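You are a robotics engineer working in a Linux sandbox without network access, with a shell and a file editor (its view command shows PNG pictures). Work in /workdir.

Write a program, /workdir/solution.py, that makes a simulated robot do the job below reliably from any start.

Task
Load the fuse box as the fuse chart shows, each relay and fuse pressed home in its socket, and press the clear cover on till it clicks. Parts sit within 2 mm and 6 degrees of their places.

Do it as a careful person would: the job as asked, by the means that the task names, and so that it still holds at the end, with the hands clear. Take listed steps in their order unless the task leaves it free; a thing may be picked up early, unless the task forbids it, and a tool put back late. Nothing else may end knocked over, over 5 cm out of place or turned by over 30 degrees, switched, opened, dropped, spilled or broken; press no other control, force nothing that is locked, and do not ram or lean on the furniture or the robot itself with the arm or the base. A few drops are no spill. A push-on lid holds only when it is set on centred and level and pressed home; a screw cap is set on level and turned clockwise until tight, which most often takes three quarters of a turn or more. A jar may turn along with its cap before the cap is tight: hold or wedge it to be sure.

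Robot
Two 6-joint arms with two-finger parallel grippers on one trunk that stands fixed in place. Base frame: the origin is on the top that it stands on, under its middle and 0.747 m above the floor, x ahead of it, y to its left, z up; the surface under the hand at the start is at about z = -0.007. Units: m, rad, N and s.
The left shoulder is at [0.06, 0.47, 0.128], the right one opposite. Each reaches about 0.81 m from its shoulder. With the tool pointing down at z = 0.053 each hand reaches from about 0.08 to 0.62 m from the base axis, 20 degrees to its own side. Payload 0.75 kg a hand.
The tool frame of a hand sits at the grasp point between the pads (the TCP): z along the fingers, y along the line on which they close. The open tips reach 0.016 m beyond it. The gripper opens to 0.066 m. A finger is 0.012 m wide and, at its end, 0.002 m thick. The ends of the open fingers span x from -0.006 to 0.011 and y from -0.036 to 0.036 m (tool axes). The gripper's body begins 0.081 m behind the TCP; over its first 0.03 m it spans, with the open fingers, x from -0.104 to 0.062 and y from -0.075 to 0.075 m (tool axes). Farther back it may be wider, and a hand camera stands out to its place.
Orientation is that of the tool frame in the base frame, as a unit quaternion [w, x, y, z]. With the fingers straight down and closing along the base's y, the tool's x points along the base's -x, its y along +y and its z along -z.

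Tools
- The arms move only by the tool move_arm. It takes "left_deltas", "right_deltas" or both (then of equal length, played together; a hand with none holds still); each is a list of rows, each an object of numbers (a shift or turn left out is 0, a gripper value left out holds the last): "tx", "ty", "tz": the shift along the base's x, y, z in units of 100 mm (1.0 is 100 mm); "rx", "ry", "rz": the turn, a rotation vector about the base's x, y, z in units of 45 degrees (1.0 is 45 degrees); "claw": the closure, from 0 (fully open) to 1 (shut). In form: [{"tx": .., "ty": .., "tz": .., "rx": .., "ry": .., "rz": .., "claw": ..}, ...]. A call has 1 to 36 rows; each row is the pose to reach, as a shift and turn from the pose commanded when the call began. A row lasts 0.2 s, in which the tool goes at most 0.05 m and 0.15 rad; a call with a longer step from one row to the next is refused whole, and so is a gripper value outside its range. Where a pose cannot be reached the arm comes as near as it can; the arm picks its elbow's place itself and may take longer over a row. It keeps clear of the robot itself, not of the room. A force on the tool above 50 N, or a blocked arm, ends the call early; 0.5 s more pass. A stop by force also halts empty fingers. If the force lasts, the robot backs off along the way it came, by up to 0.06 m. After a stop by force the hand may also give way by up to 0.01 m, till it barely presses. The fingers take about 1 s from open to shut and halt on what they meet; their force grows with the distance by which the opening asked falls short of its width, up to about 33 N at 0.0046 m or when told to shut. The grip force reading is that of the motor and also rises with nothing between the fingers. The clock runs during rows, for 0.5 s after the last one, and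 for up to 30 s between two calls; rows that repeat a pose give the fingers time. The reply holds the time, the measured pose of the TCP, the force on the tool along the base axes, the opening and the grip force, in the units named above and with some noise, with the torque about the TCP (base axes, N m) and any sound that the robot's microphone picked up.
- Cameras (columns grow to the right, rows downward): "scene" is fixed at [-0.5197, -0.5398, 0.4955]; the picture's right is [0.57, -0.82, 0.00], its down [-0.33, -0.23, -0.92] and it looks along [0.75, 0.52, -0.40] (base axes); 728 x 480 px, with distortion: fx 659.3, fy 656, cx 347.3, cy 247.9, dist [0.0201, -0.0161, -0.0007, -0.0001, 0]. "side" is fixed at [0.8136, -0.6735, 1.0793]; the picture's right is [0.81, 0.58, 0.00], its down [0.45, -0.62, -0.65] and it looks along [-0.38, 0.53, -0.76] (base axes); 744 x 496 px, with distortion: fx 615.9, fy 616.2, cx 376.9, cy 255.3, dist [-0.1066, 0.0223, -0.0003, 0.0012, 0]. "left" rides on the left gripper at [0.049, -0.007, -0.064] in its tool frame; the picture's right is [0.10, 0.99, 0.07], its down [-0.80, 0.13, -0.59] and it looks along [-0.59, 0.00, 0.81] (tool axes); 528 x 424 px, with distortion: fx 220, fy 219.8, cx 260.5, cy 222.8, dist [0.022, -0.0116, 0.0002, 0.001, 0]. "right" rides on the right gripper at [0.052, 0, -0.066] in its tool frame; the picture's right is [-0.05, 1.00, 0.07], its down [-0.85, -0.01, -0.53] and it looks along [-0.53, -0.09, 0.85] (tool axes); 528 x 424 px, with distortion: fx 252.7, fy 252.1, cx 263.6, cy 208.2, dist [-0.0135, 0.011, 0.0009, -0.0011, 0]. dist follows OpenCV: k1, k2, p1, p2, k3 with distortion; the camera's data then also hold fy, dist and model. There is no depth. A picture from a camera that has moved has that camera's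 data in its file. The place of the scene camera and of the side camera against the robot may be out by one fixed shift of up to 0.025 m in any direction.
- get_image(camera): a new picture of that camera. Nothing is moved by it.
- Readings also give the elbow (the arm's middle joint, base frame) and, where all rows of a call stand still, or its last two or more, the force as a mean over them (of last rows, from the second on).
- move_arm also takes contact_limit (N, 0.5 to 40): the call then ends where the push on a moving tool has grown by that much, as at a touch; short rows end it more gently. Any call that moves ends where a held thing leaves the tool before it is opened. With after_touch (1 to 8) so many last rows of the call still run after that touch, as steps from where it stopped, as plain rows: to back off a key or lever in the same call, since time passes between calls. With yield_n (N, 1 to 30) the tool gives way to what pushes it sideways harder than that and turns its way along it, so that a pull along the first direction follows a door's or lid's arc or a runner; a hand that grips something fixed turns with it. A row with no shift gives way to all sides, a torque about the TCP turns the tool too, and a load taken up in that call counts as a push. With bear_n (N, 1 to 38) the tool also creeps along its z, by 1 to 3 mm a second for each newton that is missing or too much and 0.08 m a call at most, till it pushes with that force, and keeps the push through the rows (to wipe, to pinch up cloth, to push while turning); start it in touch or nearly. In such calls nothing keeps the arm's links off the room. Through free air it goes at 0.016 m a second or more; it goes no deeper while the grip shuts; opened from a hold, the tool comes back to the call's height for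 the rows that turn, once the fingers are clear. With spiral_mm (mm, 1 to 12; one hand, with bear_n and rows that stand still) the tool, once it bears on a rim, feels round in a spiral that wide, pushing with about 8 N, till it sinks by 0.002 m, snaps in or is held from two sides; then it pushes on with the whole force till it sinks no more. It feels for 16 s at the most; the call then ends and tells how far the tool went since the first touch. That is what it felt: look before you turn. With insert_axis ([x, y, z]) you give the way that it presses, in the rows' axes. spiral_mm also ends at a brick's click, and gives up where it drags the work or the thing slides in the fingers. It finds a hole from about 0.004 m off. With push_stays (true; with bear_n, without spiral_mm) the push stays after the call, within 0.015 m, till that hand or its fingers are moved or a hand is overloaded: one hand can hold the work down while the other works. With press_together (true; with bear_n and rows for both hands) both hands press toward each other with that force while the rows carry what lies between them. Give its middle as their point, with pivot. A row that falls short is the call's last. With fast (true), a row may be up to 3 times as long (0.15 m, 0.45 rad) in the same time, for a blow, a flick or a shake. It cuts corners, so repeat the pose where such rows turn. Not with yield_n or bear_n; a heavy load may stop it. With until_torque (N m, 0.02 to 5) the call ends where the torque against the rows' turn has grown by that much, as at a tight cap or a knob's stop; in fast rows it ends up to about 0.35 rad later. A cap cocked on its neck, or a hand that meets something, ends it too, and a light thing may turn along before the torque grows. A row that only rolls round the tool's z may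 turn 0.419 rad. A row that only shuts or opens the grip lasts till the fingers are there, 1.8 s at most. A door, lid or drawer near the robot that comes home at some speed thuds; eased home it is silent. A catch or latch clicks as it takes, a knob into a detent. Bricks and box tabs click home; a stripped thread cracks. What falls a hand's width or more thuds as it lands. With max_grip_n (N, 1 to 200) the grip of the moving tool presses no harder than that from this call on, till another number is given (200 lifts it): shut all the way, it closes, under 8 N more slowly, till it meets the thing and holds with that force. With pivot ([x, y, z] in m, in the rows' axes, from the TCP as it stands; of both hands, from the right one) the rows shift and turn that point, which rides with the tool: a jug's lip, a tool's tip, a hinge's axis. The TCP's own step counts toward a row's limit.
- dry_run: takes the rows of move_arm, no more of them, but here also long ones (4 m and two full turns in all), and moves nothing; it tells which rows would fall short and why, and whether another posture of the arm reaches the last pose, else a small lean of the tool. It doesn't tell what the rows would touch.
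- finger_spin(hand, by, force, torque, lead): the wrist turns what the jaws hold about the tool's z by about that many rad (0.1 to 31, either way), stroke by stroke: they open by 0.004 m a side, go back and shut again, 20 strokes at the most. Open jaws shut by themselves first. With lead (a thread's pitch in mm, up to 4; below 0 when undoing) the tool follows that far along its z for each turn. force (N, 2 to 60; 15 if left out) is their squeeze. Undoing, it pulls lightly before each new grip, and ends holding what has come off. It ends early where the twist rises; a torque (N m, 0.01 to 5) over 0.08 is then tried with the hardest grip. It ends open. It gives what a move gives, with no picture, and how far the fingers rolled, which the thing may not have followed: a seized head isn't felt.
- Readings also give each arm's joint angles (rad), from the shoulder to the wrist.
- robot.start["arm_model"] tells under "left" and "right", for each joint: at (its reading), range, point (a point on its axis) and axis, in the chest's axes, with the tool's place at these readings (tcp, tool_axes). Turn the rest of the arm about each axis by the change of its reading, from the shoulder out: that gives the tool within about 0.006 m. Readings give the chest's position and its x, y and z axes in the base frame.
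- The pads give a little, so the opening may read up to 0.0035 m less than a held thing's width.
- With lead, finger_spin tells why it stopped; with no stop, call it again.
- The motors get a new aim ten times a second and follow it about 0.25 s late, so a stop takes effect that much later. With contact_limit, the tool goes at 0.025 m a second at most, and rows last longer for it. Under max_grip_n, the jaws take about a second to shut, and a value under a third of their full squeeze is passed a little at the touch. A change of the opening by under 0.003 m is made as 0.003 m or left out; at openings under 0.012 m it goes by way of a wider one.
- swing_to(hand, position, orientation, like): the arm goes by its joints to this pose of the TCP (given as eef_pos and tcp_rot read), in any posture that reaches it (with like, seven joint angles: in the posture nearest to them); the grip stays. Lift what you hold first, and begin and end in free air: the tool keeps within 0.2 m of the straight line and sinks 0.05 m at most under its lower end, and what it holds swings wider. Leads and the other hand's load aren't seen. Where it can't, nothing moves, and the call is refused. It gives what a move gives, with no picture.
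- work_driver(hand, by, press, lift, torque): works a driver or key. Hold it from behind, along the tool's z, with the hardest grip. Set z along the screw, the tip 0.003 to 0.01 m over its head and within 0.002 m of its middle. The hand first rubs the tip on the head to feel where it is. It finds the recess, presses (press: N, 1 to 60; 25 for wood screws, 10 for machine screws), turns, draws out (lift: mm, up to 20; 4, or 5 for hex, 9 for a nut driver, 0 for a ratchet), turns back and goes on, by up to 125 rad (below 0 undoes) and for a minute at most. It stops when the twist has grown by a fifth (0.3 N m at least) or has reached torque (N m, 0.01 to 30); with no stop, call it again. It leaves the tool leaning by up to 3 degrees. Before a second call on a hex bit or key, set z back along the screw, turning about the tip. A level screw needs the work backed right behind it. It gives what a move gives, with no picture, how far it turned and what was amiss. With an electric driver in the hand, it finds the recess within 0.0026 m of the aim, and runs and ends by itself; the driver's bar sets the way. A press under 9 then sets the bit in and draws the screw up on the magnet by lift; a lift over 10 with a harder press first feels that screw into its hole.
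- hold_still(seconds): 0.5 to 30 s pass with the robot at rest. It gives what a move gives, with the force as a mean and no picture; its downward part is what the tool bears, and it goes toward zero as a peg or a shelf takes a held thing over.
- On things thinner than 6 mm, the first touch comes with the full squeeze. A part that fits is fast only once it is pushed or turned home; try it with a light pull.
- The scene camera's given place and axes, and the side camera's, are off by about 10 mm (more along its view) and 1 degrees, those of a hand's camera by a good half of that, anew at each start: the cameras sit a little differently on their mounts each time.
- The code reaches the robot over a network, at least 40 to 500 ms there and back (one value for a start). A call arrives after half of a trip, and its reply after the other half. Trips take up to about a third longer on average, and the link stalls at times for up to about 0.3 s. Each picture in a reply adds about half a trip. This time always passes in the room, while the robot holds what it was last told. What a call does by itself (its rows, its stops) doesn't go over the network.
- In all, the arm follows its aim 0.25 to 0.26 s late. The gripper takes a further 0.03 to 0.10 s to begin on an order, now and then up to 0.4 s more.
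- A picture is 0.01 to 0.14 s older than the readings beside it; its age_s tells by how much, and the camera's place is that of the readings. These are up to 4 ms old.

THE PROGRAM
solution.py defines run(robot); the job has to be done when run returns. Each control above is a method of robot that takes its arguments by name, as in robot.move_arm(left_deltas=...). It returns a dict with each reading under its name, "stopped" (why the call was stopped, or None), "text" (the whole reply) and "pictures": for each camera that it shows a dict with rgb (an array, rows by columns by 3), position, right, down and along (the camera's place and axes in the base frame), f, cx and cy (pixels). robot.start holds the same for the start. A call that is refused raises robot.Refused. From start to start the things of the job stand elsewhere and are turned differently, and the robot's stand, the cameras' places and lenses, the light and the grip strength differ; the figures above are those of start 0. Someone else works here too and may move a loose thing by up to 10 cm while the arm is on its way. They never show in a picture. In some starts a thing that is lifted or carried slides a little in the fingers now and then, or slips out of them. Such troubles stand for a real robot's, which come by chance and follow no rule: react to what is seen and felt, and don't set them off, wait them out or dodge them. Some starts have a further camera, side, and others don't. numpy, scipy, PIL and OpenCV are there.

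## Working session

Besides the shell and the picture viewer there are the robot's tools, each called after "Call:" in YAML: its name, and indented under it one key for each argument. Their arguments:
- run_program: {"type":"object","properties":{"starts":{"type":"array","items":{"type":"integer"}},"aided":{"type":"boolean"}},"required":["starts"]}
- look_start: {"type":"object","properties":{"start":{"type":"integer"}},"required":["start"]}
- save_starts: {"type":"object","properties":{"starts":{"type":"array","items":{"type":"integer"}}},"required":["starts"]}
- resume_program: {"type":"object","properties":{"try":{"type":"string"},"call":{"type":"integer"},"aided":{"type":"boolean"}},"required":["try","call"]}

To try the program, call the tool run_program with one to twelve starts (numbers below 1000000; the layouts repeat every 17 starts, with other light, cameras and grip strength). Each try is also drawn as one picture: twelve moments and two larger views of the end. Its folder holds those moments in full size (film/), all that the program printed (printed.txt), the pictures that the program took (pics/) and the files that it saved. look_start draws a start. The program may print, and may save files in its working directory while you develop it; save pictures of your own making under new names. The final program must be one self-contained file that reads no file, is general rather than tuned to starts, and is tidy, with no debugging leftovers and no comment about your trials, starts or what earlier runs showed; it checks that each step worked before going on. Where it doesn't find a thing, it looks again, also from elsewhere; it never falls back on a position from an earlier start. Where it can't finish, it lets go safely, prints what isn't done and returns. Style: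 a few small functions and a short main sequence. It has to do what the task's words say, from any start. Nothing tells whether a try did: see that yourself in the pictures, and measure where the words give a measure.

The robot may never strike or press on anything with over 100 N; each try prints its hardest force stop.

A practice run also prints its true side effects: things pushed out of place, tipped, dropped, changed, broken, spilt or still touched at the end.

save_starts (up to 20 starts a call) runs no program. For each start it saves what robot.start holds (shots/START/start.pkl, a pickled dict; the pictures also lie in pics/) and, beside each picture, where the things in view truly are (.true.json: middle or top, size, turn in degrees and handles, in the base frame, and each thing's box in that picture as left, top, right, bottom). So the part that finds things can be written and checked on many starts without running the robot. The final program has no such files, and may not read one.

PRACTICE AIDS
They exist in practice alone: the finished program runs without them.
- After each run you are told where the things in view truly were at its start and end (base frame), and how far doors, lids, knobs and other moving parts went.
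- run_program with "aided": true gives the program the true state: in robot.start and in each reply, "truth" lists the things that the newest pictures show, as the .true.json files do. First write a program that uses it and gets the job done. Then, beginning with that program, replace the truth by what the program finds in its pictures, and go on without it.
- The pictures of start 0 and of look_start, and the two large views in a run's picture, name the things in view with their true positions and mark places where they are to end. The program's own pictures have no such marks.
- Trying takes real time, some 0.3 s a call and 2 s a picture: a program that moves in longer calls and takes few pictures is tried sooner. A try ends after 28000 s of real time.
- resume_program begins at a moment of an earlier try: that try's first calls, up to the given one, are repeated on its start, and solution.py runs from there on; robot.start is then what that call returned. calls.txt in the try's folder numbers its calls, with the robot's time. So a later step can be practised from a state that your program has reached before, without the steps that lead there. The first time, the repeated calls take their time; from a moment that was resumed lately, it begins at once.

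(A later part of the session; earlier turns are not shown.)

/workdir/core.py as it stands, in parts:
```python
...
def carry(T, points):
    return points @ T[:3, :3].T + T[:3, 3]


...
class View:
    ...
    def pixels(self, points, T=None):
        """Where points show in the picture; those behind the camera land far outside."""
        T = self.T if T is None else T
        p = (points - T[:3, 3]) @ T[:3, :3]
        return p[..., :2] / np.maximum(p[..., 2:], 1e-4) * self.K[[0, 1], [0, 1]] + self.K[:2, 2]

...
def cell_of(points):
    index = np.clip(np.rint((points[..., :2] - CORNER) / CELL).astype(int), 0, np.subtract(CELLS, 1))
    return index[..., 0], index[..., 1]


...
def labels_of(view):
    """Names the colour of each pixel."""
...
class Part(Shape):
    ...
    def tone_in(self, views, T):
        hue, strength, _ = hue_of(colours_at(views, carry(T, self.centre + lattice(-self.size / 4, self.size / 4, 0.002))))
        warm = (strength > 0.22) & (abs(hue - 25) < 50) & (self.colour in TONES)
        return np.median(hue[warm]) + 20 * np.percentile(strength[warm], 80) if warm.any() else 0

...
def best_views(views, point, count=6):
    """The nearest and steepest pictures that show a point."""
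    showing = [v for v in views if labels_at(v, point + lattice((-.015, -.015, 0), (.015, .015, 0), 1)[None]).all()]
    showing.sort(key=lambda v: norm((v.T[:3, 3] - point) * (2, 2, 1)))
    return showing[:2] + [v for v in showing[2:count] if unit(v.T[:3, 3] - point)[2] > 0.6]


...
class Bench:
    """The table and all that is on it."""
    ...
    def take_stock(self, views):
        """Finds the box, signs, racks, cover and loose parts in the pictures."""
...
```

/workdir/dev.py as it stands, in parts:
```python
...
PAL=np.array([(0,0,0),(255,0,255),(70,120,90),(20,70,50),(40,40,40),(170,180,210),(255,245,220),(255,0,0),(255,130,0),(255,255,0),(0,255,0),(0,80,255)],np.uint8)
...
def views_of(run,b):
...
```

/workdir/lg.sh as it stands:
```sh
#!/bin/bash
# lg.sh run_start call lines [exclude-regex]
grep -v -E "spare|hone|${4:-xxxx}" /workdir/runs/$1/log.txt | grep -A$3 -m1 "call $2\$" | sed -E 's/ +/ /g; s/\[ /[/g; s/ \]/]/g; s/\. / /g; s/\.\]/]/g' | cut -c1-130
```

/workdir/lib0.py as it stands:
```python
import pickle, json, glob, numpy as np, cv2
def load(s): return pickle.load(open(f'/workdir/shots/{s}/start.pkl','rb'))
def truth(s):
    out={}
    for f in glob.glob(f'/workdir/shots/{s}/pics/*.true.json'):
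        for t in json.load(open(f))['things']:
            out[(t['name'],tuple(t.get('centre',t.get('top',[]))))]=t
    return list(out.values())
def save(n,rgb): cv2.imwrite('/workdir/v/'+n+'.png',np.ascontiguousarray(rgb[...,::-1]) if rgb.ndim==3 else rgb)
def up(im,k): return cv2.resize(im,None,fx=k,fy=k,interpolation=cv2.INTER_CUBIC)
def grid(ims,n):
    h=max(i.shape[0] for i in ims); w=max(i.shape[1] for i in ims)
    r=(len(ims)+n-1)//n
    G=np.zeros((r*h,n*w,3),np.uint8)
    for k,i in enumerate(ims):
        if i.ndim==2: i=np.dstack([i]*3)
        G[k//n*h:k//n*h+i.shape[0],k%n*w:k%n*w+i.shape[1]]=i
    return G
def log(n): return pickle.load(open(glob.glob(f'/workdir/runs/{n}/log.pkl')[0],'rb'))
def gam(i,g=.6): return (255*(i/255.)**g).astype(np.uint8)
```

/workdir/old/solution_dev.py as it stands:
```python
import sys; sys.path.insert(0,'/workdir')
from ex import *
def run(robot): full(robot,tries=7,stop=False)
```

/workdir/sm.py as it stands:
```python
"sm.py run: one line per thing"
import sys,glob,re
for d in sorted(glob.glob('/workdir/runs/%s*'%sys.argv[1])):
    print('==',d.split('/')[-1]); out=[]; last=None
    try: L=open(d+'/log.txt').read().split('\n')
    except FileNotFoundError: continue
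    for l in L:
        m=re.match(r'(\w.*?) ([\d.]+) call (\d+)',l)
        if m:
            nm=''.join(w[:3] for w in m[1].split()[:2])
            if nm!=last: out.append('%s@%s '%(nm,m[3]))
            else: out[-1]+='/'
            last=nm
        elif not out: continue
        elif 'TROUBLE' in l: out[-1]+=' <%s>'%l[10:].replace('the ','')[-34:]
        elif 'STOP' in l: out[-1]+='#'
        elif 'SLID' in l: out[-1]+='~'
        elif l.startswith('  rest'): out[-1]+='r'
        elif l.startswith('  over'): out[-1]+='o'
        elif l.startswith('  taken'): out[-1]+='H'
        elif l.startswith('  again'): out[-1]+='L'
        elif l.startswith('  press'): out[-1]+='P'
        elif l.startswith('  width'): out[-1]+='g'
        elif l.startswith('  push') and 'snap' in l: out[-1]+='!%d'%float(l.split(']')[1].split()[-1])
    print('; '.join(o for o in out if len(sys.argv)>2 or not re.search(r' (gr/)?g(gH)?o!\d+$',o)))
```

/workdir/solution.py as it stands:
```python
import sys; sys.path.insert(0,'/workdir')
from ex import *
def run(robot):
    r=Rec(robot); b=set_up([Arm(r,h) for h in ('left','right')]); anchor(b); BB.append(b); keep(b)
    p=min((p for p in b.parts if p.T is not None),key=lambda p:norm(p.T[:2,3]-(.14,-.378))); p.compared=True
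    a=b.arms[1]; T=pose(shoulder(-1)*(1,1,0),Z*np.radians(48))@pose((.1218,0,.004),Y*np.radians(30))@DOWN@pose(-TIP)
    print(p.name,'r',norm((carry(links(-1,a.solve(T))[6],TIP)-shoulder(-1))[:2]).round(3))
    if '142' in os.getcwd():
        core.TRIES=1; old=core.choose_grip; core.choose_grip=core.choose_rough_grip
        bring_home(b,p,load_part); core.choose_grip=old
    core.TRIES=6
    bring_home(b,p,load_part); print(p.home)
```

Call:
run_program:
  starts: [125,142,159,176]
  aided: true

```text
start 125: the program ran to its end; ended at 183 s after 136 calls; force stops 0; side effects: none; picture: runs/052_start125/film.png
truly, at the start (base frame, m): fuse box middle [0.3, -0.012, 0.021], turned -87.0 degrees; power relay middle [0.266, 0.354, 0.021], turned -1.0 degrees; micro relay middle [0.434, 0.222, 0.008], turned 133.0 degrees; power relay middle [0.166, 0.228, 0.011], turned 39.0 degrees; micro relay middle [0.322, 0.161, 0.018], turned -95.0 degrees; power relay middle [0.212, 0.379, 0.011], turned -173.0 degrees; large blade fuse middle [0.357, 0.339, 0.014], turned 159.0 degrees; large blade fuse middle [0.354, 0.436, 0.004], turned 163.0 degrees; large blade fuse middle [0.107, 0.263, 0.004], turned 164.0 degrees; large blade fuse middle [0.37, 0.156, 0.014], turned -19.0 degrees; large blade fuse middle [0.222, 0.186, 0.014], turned 155.0 degrees; small blade fuse middle [0.375, -0.44, 0.003], turned -125.0 degrees; small blade fuse middle [0.173, -0.044, 0.003], turned 147.0 degrees; small blade fuse middle [0.091, -0.041, 0.003], turned 120.0 degrees; small blade fuse middle [0.447, -0.133, 0.003], turned 26.0 degrees; small blade fuse middle [0.279, -0.278, 0.012], turned -126.0 degrees
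truly, at the end (base frame, m): fuse box middle [0.3, -0.012, 0.021], turned -87.0 degrees; power relay middle [0.266, 0.354, 0.021], turned -1.0 degrees; micro relay middle [0.434, 0.222, 0.008], turned 133.0 degrees; power relay middle [0.166, 0.228, 0.011], turned 39.0 degrees; micro relay middle [0.322, 0.161, 0.018], turned -95.0 degrees; power relay middle [0.212, 0.379, 0.011], turned -173.0 degrees; large blade fuse middle [0.357, 0.339, 0.014], turned 159.0 degrees; large blade fuse middle [0.354, 0.436, 0.004], turned 163.0 degrees; large blade fuse middle [0.107, 0.263, 0.004], turned 164.0 degrees; large blade fuse middle [0.37, 0.156, 0.014], turned -19.0 degrees; large blade fuse middle [0.222, 0.186, 0.014], turned 155.0 degrees; small blade fuse middle [0.375, -0.44, 0.003], turned -125.0 degrees; small blade fuse middle [0.173, -0.044, 0.003], turned 147.0 degrees; small blade fuse middle [0.091, -0.041, 0.003], turned 120.0 degrees; small blade fuse middle [0.447, -0.133, 0.003], turned 26.0 degrees; small blade fuse middle [0.279, -0.278, 0.012], turned -126.0 degrees
calibration rms 0.16 24
roll [ 0.2 -0.  -0.5] 1.5
roll [ 0.2  0.9 -0. ] 0.6
red small fuse r 0.124
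True

start 142: the program ran to its end; ended at 373 s after 219 calls; force stops 0; side effects: none; picture: runs/052_start142/film.png
truly, at the start (base frame, m): fuse box middle [0.3, -0.012, 0.021], turned -87.0 degrees; power relay middle [0.266, 0.354, 0.021], turned -1.0 degrees; micro relay middle [0.434, 0.222, 0.008], turned 133.0 degrees; power relay middle [0.166, 0.228, 0.011], turned 39.0 degrees; micro relay middle [0.322, 0.161, 0.018], turned -95.0 degrees; power relay middle [0.212, 0.379, 0.011], turned -173.0 degrees; large blade fuse middle [0.357, 0.339, 0.014], turned 159.0 degrees; large blade fuse middle [0.354, 0.436, 0.004], turned 163.0 degrees; large blade fuse middle [0.107, 0.263, 0.004], turned 164.0 degrees; large blade fuse middle [0.37, 0.156, 0.014], turned -19.0 degrees; large blade fuse middle [0.222, 0.186, 0.014], turned 155.0 degrees; small blade fuse middle [0.375, -0.44, 0.003], turned -125.0 degrees; small blade fuse middle [0.173, -0.044, 0.003], turned 147.0 degrees; small blade fuse middle [0.091, -0.041, 0.003], turned 120.0 degrees; small blade fuse middle [0.447, -0.133, 0.003], turned 26.0 degrees; small blade fuse middle [0.279, -0.278, 0.012], turned -126.0 degrees
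truly, at the end (base frame, m): fuse box middle [0.3, -0.012, 0.021], turned -87.0 degrees; power relay middle [0.266, 0.354, 0.021], turned -1.0 degrees; micro relay middle [0.434, 0.222, 0.008], turned 133.0 degrees; power relay middle [0.166, 0.228, 0.011], turned 39.0 degrees; micro relay middle [0.322, 0.161, 0.018], turned -95.0 degrees; power relay middle [0.212, 0.379, 0.011], turned -173.0 degrees; large blade fuse middle [0.357, 0.339, 0.014], turned 159.0 degrees; large blade fuse middle [0.354, 0.436, 0.004], turned 163.0 degrees; large blade fuse middle [0.107, 0.263, 0.004], turned 164.0 degrees; large blade fuse middle [0.37, 0.156, 0.014], turned -19.0 degrees; large blade fuse middle [0.222, 0.186, 0.014], turned 155.0 degrees; small blade fuse middle [0.256, 0.065, 0.04], turned -87.0 degrees; small blade fuse middle [0.173, -0.044, 0.003], turned 147.0 degrees; small blade fuse middle [0.091, -0.041, 0.003], turned 120.0 degrees; small blade fuse middle [0.447, -0.133, 0.003], turned 26.0 degrees; small blade fuse middle [0.279, -0.278, 0.012], turned -126.0 degrees
calibration rms 0.16 22
roll [ 0.5 -0.  -0.4] 1.4
roll [ 0.1 -0.3  0.3] 0.6
red small fuse r 0.124
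A step failed: the red small fuse did not sit right in the fingers
True

start 159: the program ran to its end; ended at 228 s after 139 calls; force stops 0; side effects: none; picture: runs/052_start159/film.png
truly, at the start (base frame, m): fuse box middle [0.3, -0.012, 0.021], turned -87.0 degrees; power relay middle [0.266, 0.354, 0.021], turned -1.0 degrees; micro relay middle [0.434, 0.222, 0.008], turned 133.0 degrees; power relay middle [0.166, 0.228, 0.011], turned 39.0 degrees; micro relay middle [0.322, 0.161, 0.018], turned -95.0 degrees; power relay middle [0.212, 0.379, 0.011], turned -173.0 degrees; large blade fuse middle [0.357, 0.339, 0.014], turned 159.0 degrees; large blade fuse middle [0.354, 0.436, 0.004], turned 163.0 degrees; large blade fuse middle [0.107, 0.263, 0.004], turned 164.0 degrees; large blade fuse middle [0.37, 0.156, 0.014], turned -19.0 degrees; large blade fuse middle [0.222, 0.186, 0.014], turned 155.0 degrees; small blade fuse middle [0.375, -0.44, 0.003], turned -125.0 degrees; small blade fuse middle [0.173, -0.044, 0.003], turned 147.0 degrees; small blade fuse middle [0.091, -0.041, 0.003], turned 120.0 degrees; small blade fuse middle [0.447, -0.133, 0.003], turned 26.0 degrees; small blade fuse middle [0.279, -0.278, 0.012], turned -126.0 degrees
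truly, at the end (base frame, m): fuse box middle [0.301, -0.012, 0.021], turned -87.0 degrees; power relay middle [0.266, 0.354, 0.021], turned -1.0 degrees; micro relay middle [0.434, 0.222, 0.008], turned 133.0 degrees; power relay middle [0.166, 0.228, 0.011], turned 39.0 degrees; micro relay middle [0.322, 0.161, 0.018], turned -95.0 degrees; power relay middle [0.212, 0.379, 0.011], turned -173.0 degrees; large blade fuse middle [0.357, 0.339, 0.014], turned 159.0 degrees; large blade fuse middle [0.354, 0.436, 0.004], turned 163.0 degrees; large blade fuse middle [0.107, 0.263, 0.004], turned 164.0 degrees; large blade fuse middle [0.37, 0.156, 0.014], turned -19.0 degrees; large blade fuse middle [0.222, 0.186, 0.014], turned 155.0 degrees; small blade fuse middle [0.375, -0.44, 0.003], turned -125.0 degrees; small blade fuse middle [0.173, -0.044, 0.003], turned 147.0 degrees; small blade fuse middle [0.091, -0.041, 0.003], turned 120.0 degrees; small blade fuse middle [0.447, -0.133, 0.003], turned 26.0 degrees; small blade fuse middle [0.279, -0.278, 0.012], turned -126.0 degrees
calibration rms 0.17 22
roll [ 0.5 -0.6  0.1] 1.6
roll [ 0.4  0.6 -0.7] 0.7
red small fuse r 0.124
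True

start 176: the program ran to its end; ended at 204 s after 151 calls; force stops 0; side effects: none; picture: runs/052_start176/film.png
truly, at the start (base frame, m): fuse box middle [0.3, -0.012, 0.021], turned -87.0 degrees; power relay middle [0.266, 0.354, 0.021], turned -1.0 degrees; micro relay middle [0.434, 0.222, 0.008], turned 133.0 degrees; power relay middle [0.166, 0.228, 0.011], turned 39.0 degrees; micro relay middle [0.322, 0.161, 0.018], turned -95.0 degrees; power relay middle [0.212, 0.379, 0.011], turned -173.0 degrees; large blade fuse middle [0.357, 0.339, 0.014], turned 159.0 degrees; large blade fuse middle [0.354, 0.436, 0.004], turned 163.0 degrees; large blade fuse middle [0.107, 0.263, 0.004], turned 164.0 degrees; large blade fuse middle [0.37, 0.156, 0.014], turned -19.0 degrees; large blade fuse middle [0.222, 0.186, 0.014], turned 155.0 degrees; small blade fuse middle [0.375, -0.44, 0.003], turned -125.0 degrees; small blade fuse middle [0.173, -0.044, 0.003], turned 147.0 degrees; small blade fuse middle [0.091, -0.041, 0.003], turned 120.0 degrees; small blade fuse middle [0.447, -0.133, 0.003], turned 26.0 degrees; small blade fuse middle [0.279, -0.278, 0.012], turned -126.0 degrees
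truly, at the end (base frame, m): fuse box middle [0.3, -0.012, 0.021], turned -87.0 degrees; power relay middle [0.266, 0.354, 0.021], turned -1.0 degrees; micro relay middle [0.434, 0.222, 0.008], turned 133.0 degrees; power relay middle [0.166, 0.228, 0.011], turned 39.0 degrees; micro relay middle [0.322, 0.161, 0.018], turned -95.0 degrees; power relay middle [0.212, 0.379, 0.011], turned -173.0 degrees; large blade fuse middle [0.357, 0.339, 0.014], turned 159.0 degrees; large blade fuse middle [0.354, 0.436, 0.004], turned 163.0 degrees; large blade fuse middle [0.107, 0.263, 0.004], turned 164.0 degrees; large blade fuse middle [0.37, 0.156, 0.014], turned -19.0 degrees; large blade fuse middle [0.222, 0.186, 0.014], turned 155.0 degrees; small blade fuse middle [0.375, -0.44, 0.003], turned -125.0 degrees; small blade fuse middle [0.173, -0.044, 0.003], turned 147.0 degrees; small blade fuse middle [0.091, -0.041, 0.003], turned 120.0 degrees; small blade fuse middle [0.447, -0.133, 0.003], turned 26.0 degrees; small blade fuse middle [0.263, -0.061, 0.041], turned 93.0 degrees
calibration rms 0.17 21
roll [ 0.4 -0.2 -0.4] 1.6
roll [ 0.1  0.4 -1.3] 0.6
yellow small fuse r 0.123
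True
```

```bash
cd /workdir && for d in runs/052*; do echo == $d; grep "grip\|dry\|STOP\|TROUBLE\|width\|down\|rest\|examine" $d/log.txt | uniq -c | sed 's/  */ /g' | cut -c1-150 | head -20; done
```

```text
== runs/052_start125
 1 dry
 1 examine 0.89 [-0.2 0.2 0.1] [ -0. 100. -0.] z 0.3
 1 grip right axis 0 cost 4.61 -0.23 lean 55.0 B 7.0
 1 down [-0.7 -0.3 0.7] [-2.6 6.6 5. ]
 1 width -1.14 33.0
== runs/052_start142
 1 dry
 1 examine 0.87 [ 0.3 -0.1 -0.1] [ -0. 100. 0.] z 0.4
 1 grip right rough -2 False 46.35 0.5 0
 1 down [-0.1 -0.4 0.6] [1. 1.6 7.9]
 1 width -25.09 24.3
 1 TROUBLE the red small fuse did not sit right in the fingers
 1 examine 0.88 [ 0. -0.1 -0.8] [ -0. 100. 0.] z -0.26
 1 grip right axis 0 cost 1.85 -0.36 lean 25.0 B 11.0
 1 down [-0.6 1.1 0.7] [-7.4 1.1 3.2]
 1 width -1.32 31.2
 1 down [-0.3 0.3 1.1] [ 0.3 -0.9 -4.7]
 1 width -1.05 30.9
== runs/052_start159
 1 dry
 1 examine 0.83 [-0. 0.1 -0.4] [ -0. 100. 0.] z 0.6
 1 grip right axis 0 cost 3.81 -0.23 lean 55.0 B 11.0
 1 down [-0.1 -1.4 0.4] [-1.7 -1.4 1. ]
 1 width -1.32 32.9
== runs/052_start176
 1 dry
 1 examine 0.89 [-0. 0.3 -0.1] [ -0. 100. -0.] z 10.73
 1 grip right axis 0 cost 4.89 1.11 lean 10.0 B 11.0
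 1 down [ 0.5 -0. 0.3] [ 2.3 5.7 -2.3]
 1 width -1.26 29.9
 1 down [0.7 0.2 0.6] [ 0.8 -0.1 3. ]
 1 width -1.06 29.9
```

```bash
cd /workdir && export OMP_NUM_THREADS=1; cat dev.py | head -60; cat > a.py <<'E'
from ex import *
import glob
f=sorted(glob.glob('runs/052_start176/s[0-9]*.pkl'))[0]
b=pickle.load(open(f,'rb'))
for p in b.parts: print(p.name,None if p.T is None else (carry(p.T,p.centre).round(3),round(p.sure,2),round(p.off)))
E
python a.py; head -8 runs/052_start176/log.txt | cut -c1-400
```

```text
"offline helpers"
import sys; sys.path.insert(0,'/workdir')
from core import *
import core, lib0, pickle, time
from lib0 import save, up, grid, truth
np.set_printoptions(precision=4,suppress=True,linewidth=170)
class Fake:
    def __init__(s,start): s.start=start
def arms_of(start):
    r=Fake(start); return {h:Arm(r,h) for h in ('left','right')}
from rec import records
def replay(run):
    "arms, views, truth of a recorded run"
    V=[]; tr={}
    for name,kw,r in records(run):
        if name=='start': A=arms_of(r); st=r
        if not isinstance(r,dict): continue
        if name=='get_image':
            if kw['camera'] in A: V.append(View(A[kw['camera']],r['pictures'][kw['camera']]))
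        elif 'left_eef_pos' in r:
            for a in A.values(): a.reply=r
    return A,V
NAMES=[k+' '+c for k,c,_ in SOCKETS]
def true_parts(st,B):
    tr=truth(st%17); b=[t for t in tr if t['name']=='fuse box'][0]
    G=B@inv(pose(b['centre'][:2]+[b['foot_top_z'][0]],Z*np.radians(b['yaw'])))
    return [(t['name'].split()[0],carry(G,np.array(t['centre'])),t['yaw'],t['tilt']) for t in tr if t is not b]
PAL=np.array([(0,0,0),(255,0,255),(70,120,90),(20,70,50),(40,40,40),(170,180,210),(255,245,220),(255,0,0),(255,130,0),(255,255,0),(0,255,0),(0,80,255)],np.uint8)
def crop(v,shape,T,n=100,k=3,lab=False):
    u=v.pixels(carry(T,shape.centre*.5)); src=PAL[labels_of(v)] if lab else lib0.gam(v.rgb,.8)
    im=up(cv2.getRectSubPix(src,(n,n),tuple(np.clip(u,0,np.array(v.size)-1))),k)
    for p in v.pixels(shape.outline(v,T)[0]): cv2.circle(im,tuple(np.int32(((p-u+n/2)*k-.5).round())),1 if k>3.5 else 0,(255,0,255),-1)
    return im
def mosaic(V,P,cos=.6):
    I=[]
    for v in V:
        c=sample(v.rgb,v.pixels(P))*v.arm.gain; c[(labels_at(v,P)==0)|(unit(v.T[:3,3]-P)[...,2]<cos)]=np.nan; I.append(c)
    I=np.sort(np.array(I),0); n=np.isfinite(I).sum(0)
    return np.clip(np.nan_to_num(np.take_along_axis(I,(n//2)[None],0)[0]),0,255).astype(np.uint8)
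def plane(T,hx,hy,z,res):
    x,y=np.meshgrid(np.arange(-hx,hx,res),np.arange(hy,-hy,-res)); return carry(T,np.dstack([x,y,0*x+z]))
def ticks(im,step):
    im=im.copy(); h,w=im.shape[:2]
    for x in np.arange(w/2%step,w,step):
        for y in np.arange(h/2%step,h,step): im[int(y),int(x)]=(255,0,0)
    cv2.circle(im,(w//2,h//2),3,(255,0,0)); return im
def told_of(run,upto=10**9):
    "commanded joint angles at the end of a recorded run"
    for n,(name,kw,r) in enumerate(records(run)):
        if n>upto: break
        if name=='start': A=arms_of(r); T={h:links(a.side,a.told)[6] for h,a in A.items()}
        if name=='move_arm':
            for h in A:
                if h+'_deltas' in kw:
                    d=kw[h+'_deltas'][-1]; T[h]=nudged(T[h],np.r_[[d[k]/10 for k in('tx','ty','tz')],[d[k]*np.pi/4 for k in ('rx','ry','rz')]])
    return {h:joints_for(A[h].side,T[h]) for h in A}
def views_of(run,b):
    "views of a recorded run with the calibrated arms of a bench"
    A={a.name:a for a in b.arms}; V=[]
    for n,(name,kw,r) in enumerate(records(run)):
black power relay (array([0.208, 0.383, 0.012]), np.float64(0.85), 0)
grey micro relay (array([0.314, 0.16 , 0.019]), np.float64(0.79), 0)
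black power relay (array([0.166, 0.223, 0.012]), np.float64(0.8), 0)
grey micro relay (array([0.436, 0.224, 0.01 ]), np.float64(0.77), 0)
black power relay (array([0.263, 0.347, 0.022]), np.float64(0.79), 0)
orange large fuse (array([0.357, 0.344, 0.017]), np.float64(0.83), -7)
yellow large fuse (array([0.353, 0.441, 0.008]), np.float64(0.93), -7)
blue large fuse (array([0.106, 0.267, 0.004]), np.float64(0.89), 0)
green large fuse (array([0.365, 0.149, 0.017]), np.float64(0.83), 0)
red large fuse (array([0.222, 0.19 , 0.016]), np.float64(0.78), -2)
red small fuse None
green small fuse (array([ 0.173, -0.043,  0.005]), np.float64(0.77), 0)
blue small fuse (array([ 0.092, -0.042,  0.007]), np.float64(0.67), 0)
tan small fuse (array([ 0.448, -0.138,  0.004]), np.float64(0.78), 0)
yellow small fuse (array([ 0.276, -0.278,  0.014]), np.float64(0.83), -2)
red small fuse (array([ 0.371, -0.439,  0.004]), np.float64(0.84), 2)
dry
  box [ 2.6 -1.3  0.1] 3.18 0.82 2345
settle 0.72 [ 0.1 -2.3  0.7]
settle 0.7 [-1.4  0.9  0. ]
rack [np.float64(0.17), np.float64(0.67)] [ 0.8 -0.6 -0.1]
settle 0.59 [-2.7 -0.1  0.3]
rack [np.float64(0.13), np.float64(0.68)] [-0.  -0.7  0.5]
  spare [(('power', 'black'), np.float64(0.59)), (('power', 'black'), np.float64(0.56)), (('small', 'warm'), np.float64(0.55)), (('large', 'warm'), np.float64(0.44)), (('large', 'warm'), np.float64(0.37)), (('large', 'warm'), np.float64(0.32))]
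```

View /workdir/runs/052_start176/film.png

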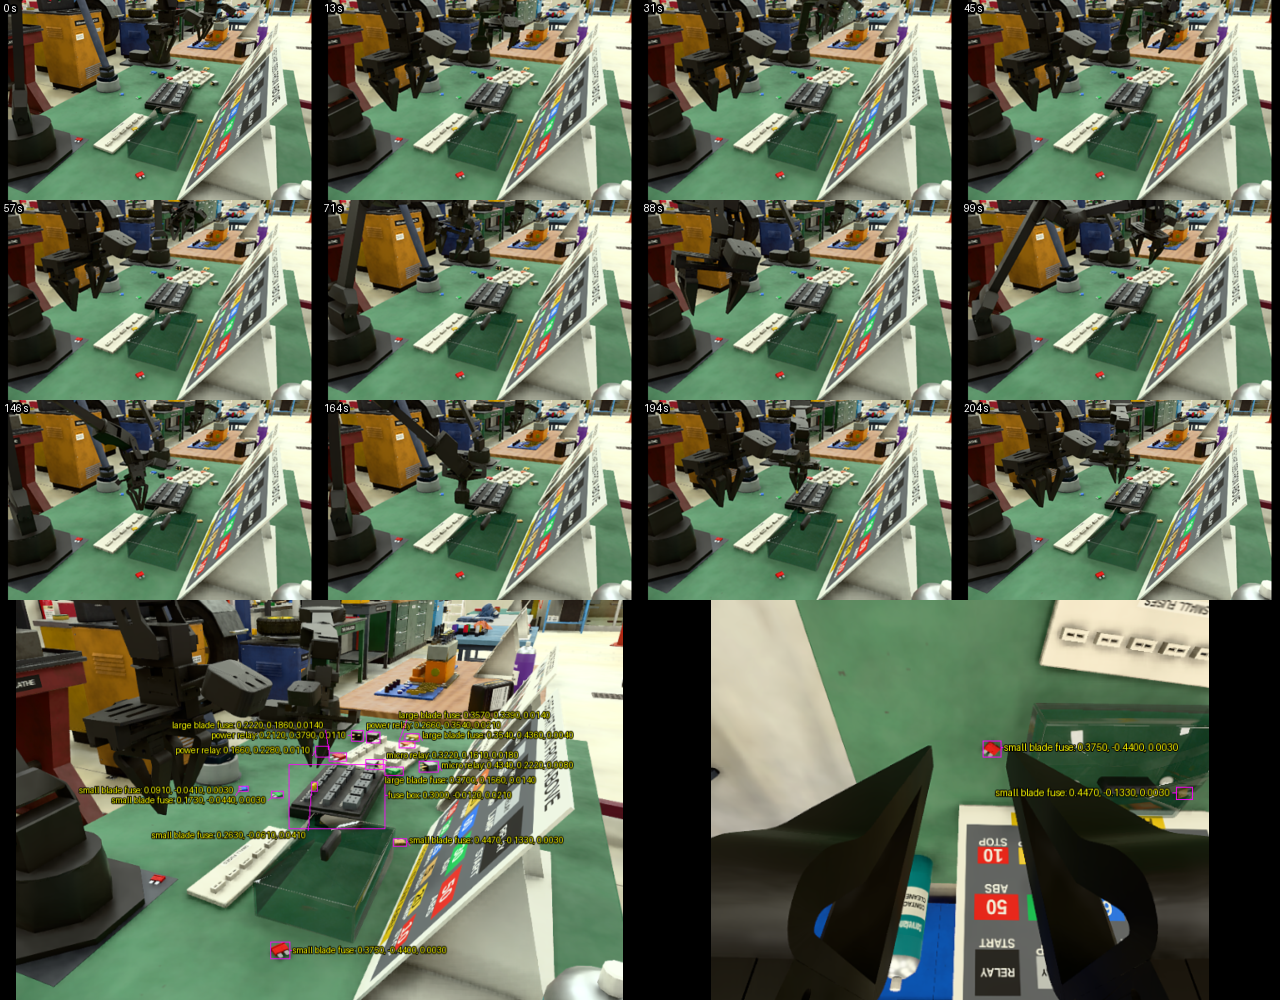

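```bash
cd /workdir && export OMP_NUM_THREADS=1 && sed -n '/def views_of/,$p' dev.py | head -24; cat > a.py <<'E'
from ex import *
import glob
run='052_start176'
b=pickle.load(open(sorted(glob.glob(f'runs/{run}/s[0-9]*.pkl'))[0],'rb'))
V=views_of(run,b); V=[v for v in V if v.n<=b.calls] if hasattr(V[0],'n') else V[:43]
of=core.fit_part
def fp(like,near,spot,*a):
    T,s=of(like,near,spot,*a)
    if norm(spot[:2]-(.14,-.378))<.05: print(like.looks,spot.round(3),round(s,2),carry(T,like.centre).round(3),len(near),round(like.tone_in(near,T)))
    return T,s
core.fit_part=fp
ofp=Bench.find_parts
def f(s,views,field):
    print('field',field[cell_of(np.array([.1405,-.3786]))]); return ofp(s,views,field)
Bench.find_parts=f
b.take_stock(V)
P=np.array([.1405,-.3786,.003]); near=best_views(V,P)
ims=[up(cv2.getRectSubPix(v.rgb,(70,70),tuple(v.pixels(P))),3) for v in near]+[up(cv2.getRectSubPix(PAL[labels_of(v)],(70,70),tuple(v.pixels(P))),3) for v in near]
cv2.imwrite('v/p.png',np.vstack([np.hstack(ims[:len(near)]),np.hstack(ims[len(near):])])[...,::-1])
E
python a.py
```

```text
def views_of(run,b):
    "views of a recorded run with the calibrated arms of a bench"
    A={a.name:a for a in b.arms}; V=[]
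    for n,(name,kw,r) in enumerate(records(run)):
        if not isinstance(r,dict): continue
        if name=='get_image' and kw['camera'] in A: V.append(View(A[kw['camera']],r['pictures'][kw['camera']])); V[-1].n=n
        elif 'left_eef_pos' in r:
            for a in A.values(): a.reply=r
    return V
def overlay(v,pts,u,n=(160,120),k=5,g=.7):
    n=np.array(n); im=up(cv2.getRectSubPix(lib0.gam(v.rgb,g),tuple(n.tolist()),tuple(np.clip(u,0,np.array(v.size)-1).tolist())),k)
    for P,c in zip(pts,((255,0,255),(255,255,0),(0,255,255))):
        for p in v.pixels(P): cv2.circle(im,tuple(np.int32(np.clip((p-u+n/2)*k-.5,-1e4,1e4).round()).tolist()),1,c,-1)
    return im
field True
('power', 'black') [ 0.16  -0.388  0.005] 0.5 [ 0.148 -0.385  0.018] 2 0
('power', 'black') [ 0.158 -0.408  0.005] 0.51 [ 0.153 -0.391  0.015] 2 0
('power', 'black') [ 0.116 -0.374  0.005] 0.56 [ 0.117 -0.374  0.014] 2 0
('power', 'black') [ 0.158 -0.368  0.005] 0.44 [ 0.153 -0.38   0.019] 2 0
('power', 'black') [ 0.116 -0.394  0.005] 0.53 [ 0.127 -0.381  0.018] 2 0
('power', 'black') [ 0.138 -0.402  0.005] 0.53 [ 0.139 -0.393  0.017] 2 0
('large', 'warm') [ 0.146 -0.376  0.005] 0.24 [ 0.146 -0.371  0.005] 2 17
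('small', 'warm') [ 0.146 -0.376  0.005] 0.39 [ 0.141 -0.378  0.003] 2 17
```

View /workdir/v/p.png

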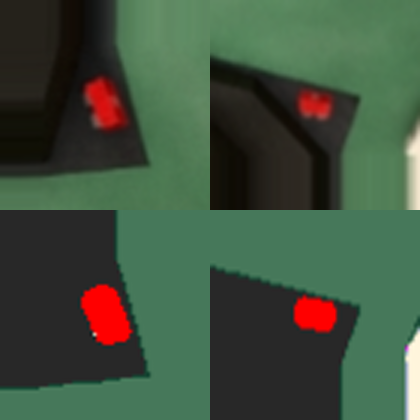

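```bash
cd /workdir && cp old/solution_dev.py solution.py && sed -i 's/tries=7/tries=10/' solution.py && cat solution.py && rm -rf runs/01[0-8]*/pics runs/02*/pics runs/03*/pics; du -sh runs
```

```text
import sys; sys.path.insert(0,'/workdir')
from ex import *
def run(robot): full(robot,tries=10,stop=False)
13G	runs
```

Call:
run_program:
  starts: [101,176,109,111]
  aided: true

```text
start 101: the program ran to its end; ended at 2439 s after 1379 calls; force stops 0; side effects: none; picture: runs/053_start101/film.png
truly, at the start (base frame, m): fuse box middle [0.334, 0.006, 0.017], turned -95.0 degrees; power relay middle [0.369, 0.383, 0.016], turned -72.0 degrees; micro relay middle [0.189, 0.281, 0.003], turned -171.0 degrees; power relay middle [0.293, 0.42, 0.006], turned -112.0 degrees; micro relay middle [0.512, 0.191, 0.003], turned 107.0 degrees; power relay middle [0.206, 0.033, 0.006], turned -28.0 degrees; large blade fuse middle [0.138, 0.319, 0.0], turned -113.0 degrees; large blade fuse middle [0.35, 0.164, 0.0], turned -8.0 degrees; large blade fuse middle [0.45, 0.151, 0.0], turned -166.0 degrees; large blade fuse middle [0.088, 0.053, 0.0], turned 51.0 degrees; large blade fuse middle [0.482, 0.25, 0.0], turned 157.0 degrees; small blade fuse middle [0.452, -0.022, -0.002], turned -27.0 degrees; small blade fuse middle [0.134, -0.192, -0.002], turned -26.0 degrees; small blade fuse middle [0.124, -0.29, -0.002], turned 138.0 degrees; small blade fuse middle [0.475, -0.177, -0.002], turned -126.0 degrees; small blade fuse middle [0.381, -0.149, -0.002], turned -12.0 degrees
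truly, at the end (base frame, m): fuse box middle [0.334, 0.0, 0.017], turned -96.0 degrees; power relay middle [0.384, 0.07, 0.045], turned -96.0 degrees; micro relay middle [0.38, 0.032, 0.045], turned -96.0 degrees; power relay middle [0.377, -0.004, 0.045], turned 84.0 degrees; micro relay middle [0.373, -0.042, 0.045], turned -96.0 degrees; power relay middle [0.369, -0.08, 0.045], turned -96.0 degrees; large blade fuse middle [0.342, 0.074, 0.042], turned -96.0 degrees; large blade fuse middle [0.338, 0.037, 0.042], turned -96.0 degrees; large blade fuse middle [0.334, -0.001, 0.042], turned -96.0 degrees; large blade fuse middle [0.331, -0.038, 0.042], turned 84.0 degrees; large blade fuse middle [0.327, -0.076, 0.042], turned -96.0 degrees; small blade fuse middle [0.303, 0.08, 0.036], turned -96.0 degrees; small blade fuse middle [0.3, 0.049, 0.035], turned 84.0 degrees; small blade fuse middle [0.297, 0.019, 0.035], turned -96.0 degrees; small blade fuse middle [0.294, -0.012, 0.035], turned -96.0 degrees; small blade fuse middle [0.291, -0.043, 0.035], turned 84.0 degrees
calibration rms 0.14 22
roll [-0.1  0.3 -0.6] -1.2
roll [ 0.   1.  -0.3] -0.5
A step failed: the black power relay did not go into its place
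A step failed: the right arm stopped: stopped in row 18 (right hand): the held thing 
A step failed: the black power relay is no longer held as it was
A step failed: the green small fuse did not go into its place
The fuse box is loaded and its cover is on.
time 2438.5

start 176: the program ran to its end; ended at 1407 s after 979 calls; force stops 0; side effects: none; picture: runs/053_start176/film.png
truly, at the start (base frame, m): fuse box middle [0.3, -0.012, 0.021], turned -87.0 degrees; power relay middle [0.266, 0.354, 0.021], turned -1.0 degrees; micro relay middle [0.434, 0.222, 0.008], turned 133.0 degrees; power relay middle [0.166, 0.228, 0.011], turned 39.0 degrees; micro relay middle [0.322, 0.161, 0.018], turned -95.0 degrees; power relay middle [0.212, 0.379, 0.011], turned -173.0 degrees; large blade fuse middle [0.357, 0.339, 0.014], turned 159.0 degrees; large blade fuse middle [0.354, 0.436, 0.004], turned 163.0 degrees; large blade fuse middle [0.107, 0.263, 0.004], turned 164.0 degrees; large blade fuse middle [0.37, 0.156, 0.014], turned -19.0 degrees; large blade fuse middle [0.222, 0.186, 0.014], turned 155.0 degrees; small blade fuse middle [0.375, -0.44, 0.003], turned -125.0 degrees; small blade fuse middle [0.173, -0.044, 0.003], turned 147.0 degrees; small blade fuse middle [0.091, -0.041, 0.003], turned 120.0 degrees; small blade fuse middle [0.447, -0.133, 0.003], turned 26.0 degrees; small blade fuse middle [0.279, -0.278, 0.012], turned -126.0 degrees
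truly, at the end (base frame, m): fuse box middle [0.299, -0.013, 0.021], turned -87.0 degrees; power relay middle [0.347, -0.088, 0.051], turned -87.0 degrees; micro relay middle [0.345, -0.05, 0.05], turned -87.0 degrees; power relay middle [0.339, 0.066, 0.051], turned -87.0 degrees; micro relay middle [0.341, 0.028, 0.051], turned 93.0 degrees; power relay middle [0.343, -0.011, 0.051], turned -87.0 degrees; large blade fuse middle [0.295, 0.064, 0.048], turned -87.0 degrees; large blade fuse middle [0.297, 0.025, 0.048], turned -87.0 degrees; large blade fuse middle [0.299, -0.013, 0.048], turned -87.0 degrees; large blade fuse middle [0.301, -0.052, 0.048], turned -87.0 degrees; large blade fuse middle [0.303, -0.09, 0.048], turned -87.0 degrees; small blade fuse middle [0.255, 0.064, 0.04], turned -87.0 degrees; small blade fuse middle [0.257, 0.032, 0.04], turned -87.0 degrees; small blade fuse middle [0.259, 0.001, 0.041], turned 93.0 degrees; small blade fuse middle [0.26, -0.031, 0.04], turned -87.0 degrees; small blade fuse middle [0.262, -0.063, 0.041], turned 93.0 degrees
calibration rms 0.17 20
roll [ 0.4 -0.3 -0.5] 1.5
roll [ 0.2  0.4 -1. ] 0.6
A step failed: the blue large fuse is not where it was seen
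The fuse box is loaded and its cover is on.
time 1407.0

start 109: the program ran to its end; ended at 1665 s after 991 calls; force stops 0; side effects: none; picture: runs/053_start109/film.png
truly, at the start (base frame, m): fuse box middle [0.307, 0.024, 0.021], turned -84.0 degrees; power relay middle [0.248, 0.441, 0.01], turned 55.0 degrees; micro relay middle [0.459, 0.063, 0.007], turned 122.0 degrees; power relay middle [0.153, 0.346, 0.01], turned -64.0 degrees; micro relay middle [0.506, 0.021, 0.007], turned -147.0 degrees; power relay middle [0.207, 0.232, 0.017], turned -100.0 degrees; large blade fuse middle [0.273, 0.278, 0.019], turned 85.0 degrees; large blade fuse middle [0.46, 0.193, 0.004], turned 147.0 degrees; large blade fuse middle [0.157, 0.195, 0.004], turned 105.0 degrees; large blade fuse middle [0.399, 0.303, 0.004], turned -61.0 degrees; large blade fuse middle [0.182, 0.065, 0.004], turned 78.0 degrees; small blade fuse middle [0.506, -0.065, 0.002], turned 87.0 degrees; small blade fuse middle [0.172, -0.194, 0.002], turned 154.0 degrees; small blade fuse middle [0.402, 0.062, 0.002], turned 179.0 degrees; small blade fuse middle [0.16, -0.049, 0.002], turned 14.0 degrees; small blade fuse middle [0.246, -0.224, 0.012], turned 180.0 degrees
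truly, at the end (base frame, m): fuse box middle [0.31, 0.03, 0.021], turned -84.0 degrees; power relay middle [0.345, 0.11, 0.05], turned -84.0 degrees; micro relay middle [0.349, 0.072, 0.049], turned -84.0 degrees; power relay middle [0.353, 0.034, 0.05], turned -84.0 degrees; micro relay middle [0.356, -0.003, 0.05], turned 96.0 degrees; power relay middle [0.36, -0.042, 0.05], turned -84.0 degrees; large blade fuse middle [0.302, 0.106, 0.046], turned 96.0 degrees; large blade fuse middle [0.306, 0.067, 0.047], turned 96.0 degrees; large blade fuse middle [0.31, 0.03, 0.047], turned 96.0 degrees; large blade fuse middle [0.314, -0.008, 0.046], turned -84.0 degrees; large blade fuse middle [0.317, -0.046, 0.046], turned -84.0 degrees; small blade fuse middle [0.279, -0.052, 0.04], turned 96.0 degrees; small blade fuse middle [0.266, 0.073, 0.04], turned -84.0 degrees; small blade fuse middle [0.269, 0.042, 0.04], turned -84.0 degrees; small blade fuse middle [0.272, 0.011, 0.04], turned -84.0 degrees; small blade fuse middle [0.276, -0.021, 0.04], turned -84.0 degrees
calibration rms 0.17 22
roll [ 0.3  0.5 -1. ] 2.2
roll [-0.1 -0.  -0.4] -3.0
The fuse box is loaded and its cover is on.
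time 1664.8

start 111: the program ran to its end; ended at 1846 s after 1258 calls; force stops 0; side effects: none; picture: runs/053_start111/film.png
truly, at the start (base frame, m): fuse box middle [0.368, 0.018, 0.013], turned 87.0 degrees; power relay middle [0.232, 0.227, 0.003], turned 30.0 degrees; micro relay middle [0.483, 0.222, 0.0], turned 69.0 degrees; power relay middle [0.386, 0.394, 0.006], turned 178.0 degrees; micro relay middle [0.416, 0.368, 0.009], turned -94.0 degrees; power relay middle [0.442, 0.221, 0.008], turned -160.0 degrees; large blade fuse middle [0.519, 0.094, -0.003], turned 107.0 degrees; large blade fuse middle [0.27, 0.398, 0.002], turned -21.0 degrees; large blade fuse middle [0.183, 0.031, -0.003], turned -112.0 degrees; large blade fuse middle [0.165, 0.35, -0.003], turned 26.0 degrees; large blade fuse middle [0.161, -0.021, -0.003], turned 158.0 degrees; small blade fuse middle [0.492, -0.03, -0.005], turned -118.0 degrees; small blade fuse middle [0.173, -0.122, -0.005], turned 175.0 degrees; small blade fuse middle [0.562, -0.053, -0.005], turned 94.0 degrees; small blade fuse middle [0.339, -0.412, -0.005], turned -71.0 degrees; small blade fuse middle [0.107, -0.221, 0.004], turned -42.0 degrees
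truly, at the end (base frame, m): fuse box middle [0.373, 0.015, 0.013], turned 89.0 degrees; power relay middle [0.332, 0.091, 0.042], turned 89.0 degrees; micro relay middle [0.33, -0.022, 0.041], turned 89.0 degrees; power relay middle [0.329, -0.059, 0.042], turned 89.0 degrees; micro relay middle [0.331, 0.054, 0.042], turned -91.0 degrees; power relay middle [0.33, 0.016, 0.042], turned -91.0 degrees; large blade fuse middle [0.371, -0.06, 0.039], turned 89.0 degrees; large blade fuse middle [0.372, -0.022, 0.039], turned 89.0 degrees; large blade fuse middle [0.373, 0.015, 0.039], turned 89.0 degrees; large blade fuse middle [0.374, 0.053, 0.039], turned -91.0 degrees; large blade fuse middle [0.374, 0.09, 0.039], turned 89.0 degrees; small blade fuse middle [0.409, -0.063, 0.032], turned 89.0 degrees; small blade fuse middle [0.41, -0.032, 0.032], turned 89.0 degrees; small blade fuse middle [0.411, -0.001, 0.032], turned -91.0 degrees; small blade fuse middle [0.411, 0.029, 0.032], turned 89.0 degrees; small blade fuse middle [0.412, 0.06, 0.032], turned 89.0 degrees
calibration rms 0.2 24
roll [-0.2 -0.1  0. ] 3.2
roll [-0.1 -0.8  0.6] -2.1
A step failed: the black power relay is no longer held as it was
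A step failed: the black power relay is not where it was seen
A step failed: the tan small fuse is no longer held as it was
The fuse box is loaded and its cover is on.
time 1846.2
```

```bash
cd /workdir; python sm.py 053
```

```text
== 053_start101
blapow@106 ggHoooo <er relay did not go into its place>/r# <commanded pose is now measured one>/L/g < relay is no longer held as it was>/rggHoooo!24; blapow@413 ggHooo!31; gremic@494 ggHoo!37; gresma@926 ggHoooo <all fuse did not go into its place>/rggHo!39; tansma@1130 ggHooo!28; yelsma@1201 ggHoo!36; redsma@1261 ggHooo!31
== 053_start109
yellar@412 g~gH~o!29; redlar@558 ggHoo!32; blusma@741 ggHoo/P!29
== 053_start111
blapow@300 ggH < relay is no longer held as it was>/r <wer relay is not where it was seen>/L/ggHo!22; gresma@864 ggHoo!27; tansma@982 ggH <l fuse is no longer held as it was>/rggHo!19; yelsma@1079 ggHoooo!23
== 053_start176
blular@455  <arge fuse is not where it was seen>/L/ggHo!19; redsma@661 ggHoo!28
```

```bash
cd /workdir; ./lg.sh 053_start101 106 110 'hone\|dry\|push 11\|push 20' | cut -c1-130 | awk '!s[$0]++' | head -78
```

```text
black power relay 153.4 call 106
 examine 0.89 [0.4 0.7 0.7] [0 100 -0] z 0.29
 grip left axis 0 cost 2.85 -0.38 lean 20.0 B 11.0
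 hover 0.6 0.89 [0.5 -0 -0.5] [-0.1 0.5 -0.3] 
 down [-1 0.2 -0.5] [-6.1 1.3 1.3]
 width -1.2 32.0
 hold 0.89 0.0 | true [0 0 0] tilt 90/90
 hold 0.77 0.0 | true [2 1 0] tilt 15/15
 meet [220.9 -1.3 168.4] 0.26 3.02 107.28
 both 0.47 [-0.6 0.5 0.1] 0.41 [-0.3 0 -0] | true [3 0 0] tilt 15/15
 down [-0.9 0.7 0.1] [0.7 1.4 3.6]
 width -1.11 31.8
 taken 0.58 [0.8 0.5 -0.2] 0.79
 hold 0.59 -0.25 | true [4 1 0] tilt 1/0
 box [-0.6 0.5 -0.1] -0.12 0.62 238
 hold 0.91 0.0 | true [3 0 0] tilt 1/0
 box [-0.1 -0.3 0.5] -0.03 0.58 467
 over [0.2 0.1 1.7] [-0 -0 -0] | box [0 1 0]
 push 11 [0.5 0.2 -0.6] [-2 -3 3.4]
 push 20 [1 2.1 -0.7] [-2.8 -5 12.6]
 push 28 [0.8 2.2 -0.9] [7.2 10 23.6]
 push 28 [0.8 2.2 -0.9] [7.2 10 23.6] 
 hold 0.87 0.0 | true [4 0 1] tilt 1/0
 box [0.2 0 0.1] -0.08 0.51 225
 rim [-2.9 0.5 11.2] | true [-7 1 2] tilt 1/0 | box [0 0 0]
 rides 0.7 0.95
 hold 0.89 0.0 | true [3 0 0] tilt 2/1
 box [-0.1 0.2 0.2] 0.04 0.56 232
 over [-0.5 0.3 2] [0 -0.2 -0] | box [0 1 0]
 push 11 [-1 -0.6 -0.5] [-6.1 -9.4 3.3]
 push 20 [0.4 0.9 -0.9] [2.8 4.3 14.8]
 push 28 [0.3 1 -1] [0.6 2.1 22.4]
 push 28 [0.3 1 -1] [0.6 2.1 22.4] 
 hold 0.88 0.0 | true [3 1 0] tilt 1/0
 box [-0.1 0.1 0.3] 0.07 0.5 228
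 rim [-0.9 0 10.2] | true [-4 -1 0] tilt 1/0 | box [1 1 0]
 rides 0.48 0.87
 hold 0.85 0.0 | true [3 1 0] tilt 1/0
 box [0.1 -0.1 0.3] -0.06 0.51 239
 over [-0.3 0 3.2] [0.1 -0 -0.1] | box [0 1 0]
 push 11 [0.4 0.3 -0.4] [-7.2 -10.2 3]
 push 20 [0.7 2 -0.7] [5.6 8.4 14.8]
 push 28 [0.6 2 -1] [5.3 6.6 24.1]
 push 28 [0.6 2 -1] [5.3 6.6 24.1] 
 hold 0.85 0.0 | true [3 0 0] tilt 0/0
 box [0.1 0.1 0.1] 0.02 0.48 226
 rim [-2.3 0.2 10] | true [-5 0 0] tilt 0/0 | box [1 0 0]
 rides 0.58 0.95
 hold 0.89 0.0 | true [3 1 0] tilt 1/1
 box [-0 -0.2 0.3] -0.03 0.55 232
 over [0.2 -0.6 3.9] [-0.1 -0.2 0.1] | box [0 0 0]
 push 11 [1.7 0.9 -0.8] [-8 -10.4 2.9]
 push 20 [0.5 -0.5 -1.1] [7.5 11.3 7.7]
 push 28 [0.8 0.6 -1] [-6.1 -8.9 19.2]
 push 28 [0.8 0.6 -1] [-6.1 -8.9 19.2] 
 hold 0.88 0.0 | true [3 1 1] tilt 1/0
 box [-0.1 -0 0.4] 0.05 0.49 229
 rim [-2.1 1.9 10.8] | true [-5 1 1] tilt 1/0 | box [0 1 0]
 rides 0.61 0.95
 TROUBLE the black power relay did not go into its place
black power relay 323.3 call 191
dry
 rest [161.9 -89.6 27.9]
 STOP stopped in row 18 (right hand): the held thing left the tool; the commanded pose is now the measured one []
 TROUBLE the right arm stopped: stopped in row 18 (right hand): the held thing left the tool; the commanded pose is now the measur
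black power relay 335.3 call 197
 again
 box [1.2 1.8 -0.2] 0.91 0.77 2268
settle 0.54 [-0.9 -0.6 0.4]
settle 0.75 [-0.3 -1.9 0.3]
rack [np.float64(0.12), np.float64(0.68)] [0.6 0.1 0.2]
settle 0.43 [-2.8 -1.4 -0.2]
rack [np.float64(0.24), np.float64(0.76)] [-1.1 0.5 0.3]
black power relay 413.3 call 252
 examine 0.85 [0.4 0.5 0.4] [-0 100 0] z 9.88
 grip left axis 0 cost 3.02 0.23 lean 55.0 A 7.0
 hover 0.69 0.51 [0 -1 0.3] [-0.9 0 -2.1] 
 down [0.3 -0.8 0.5] [1.2 0.3 -4.5]
```

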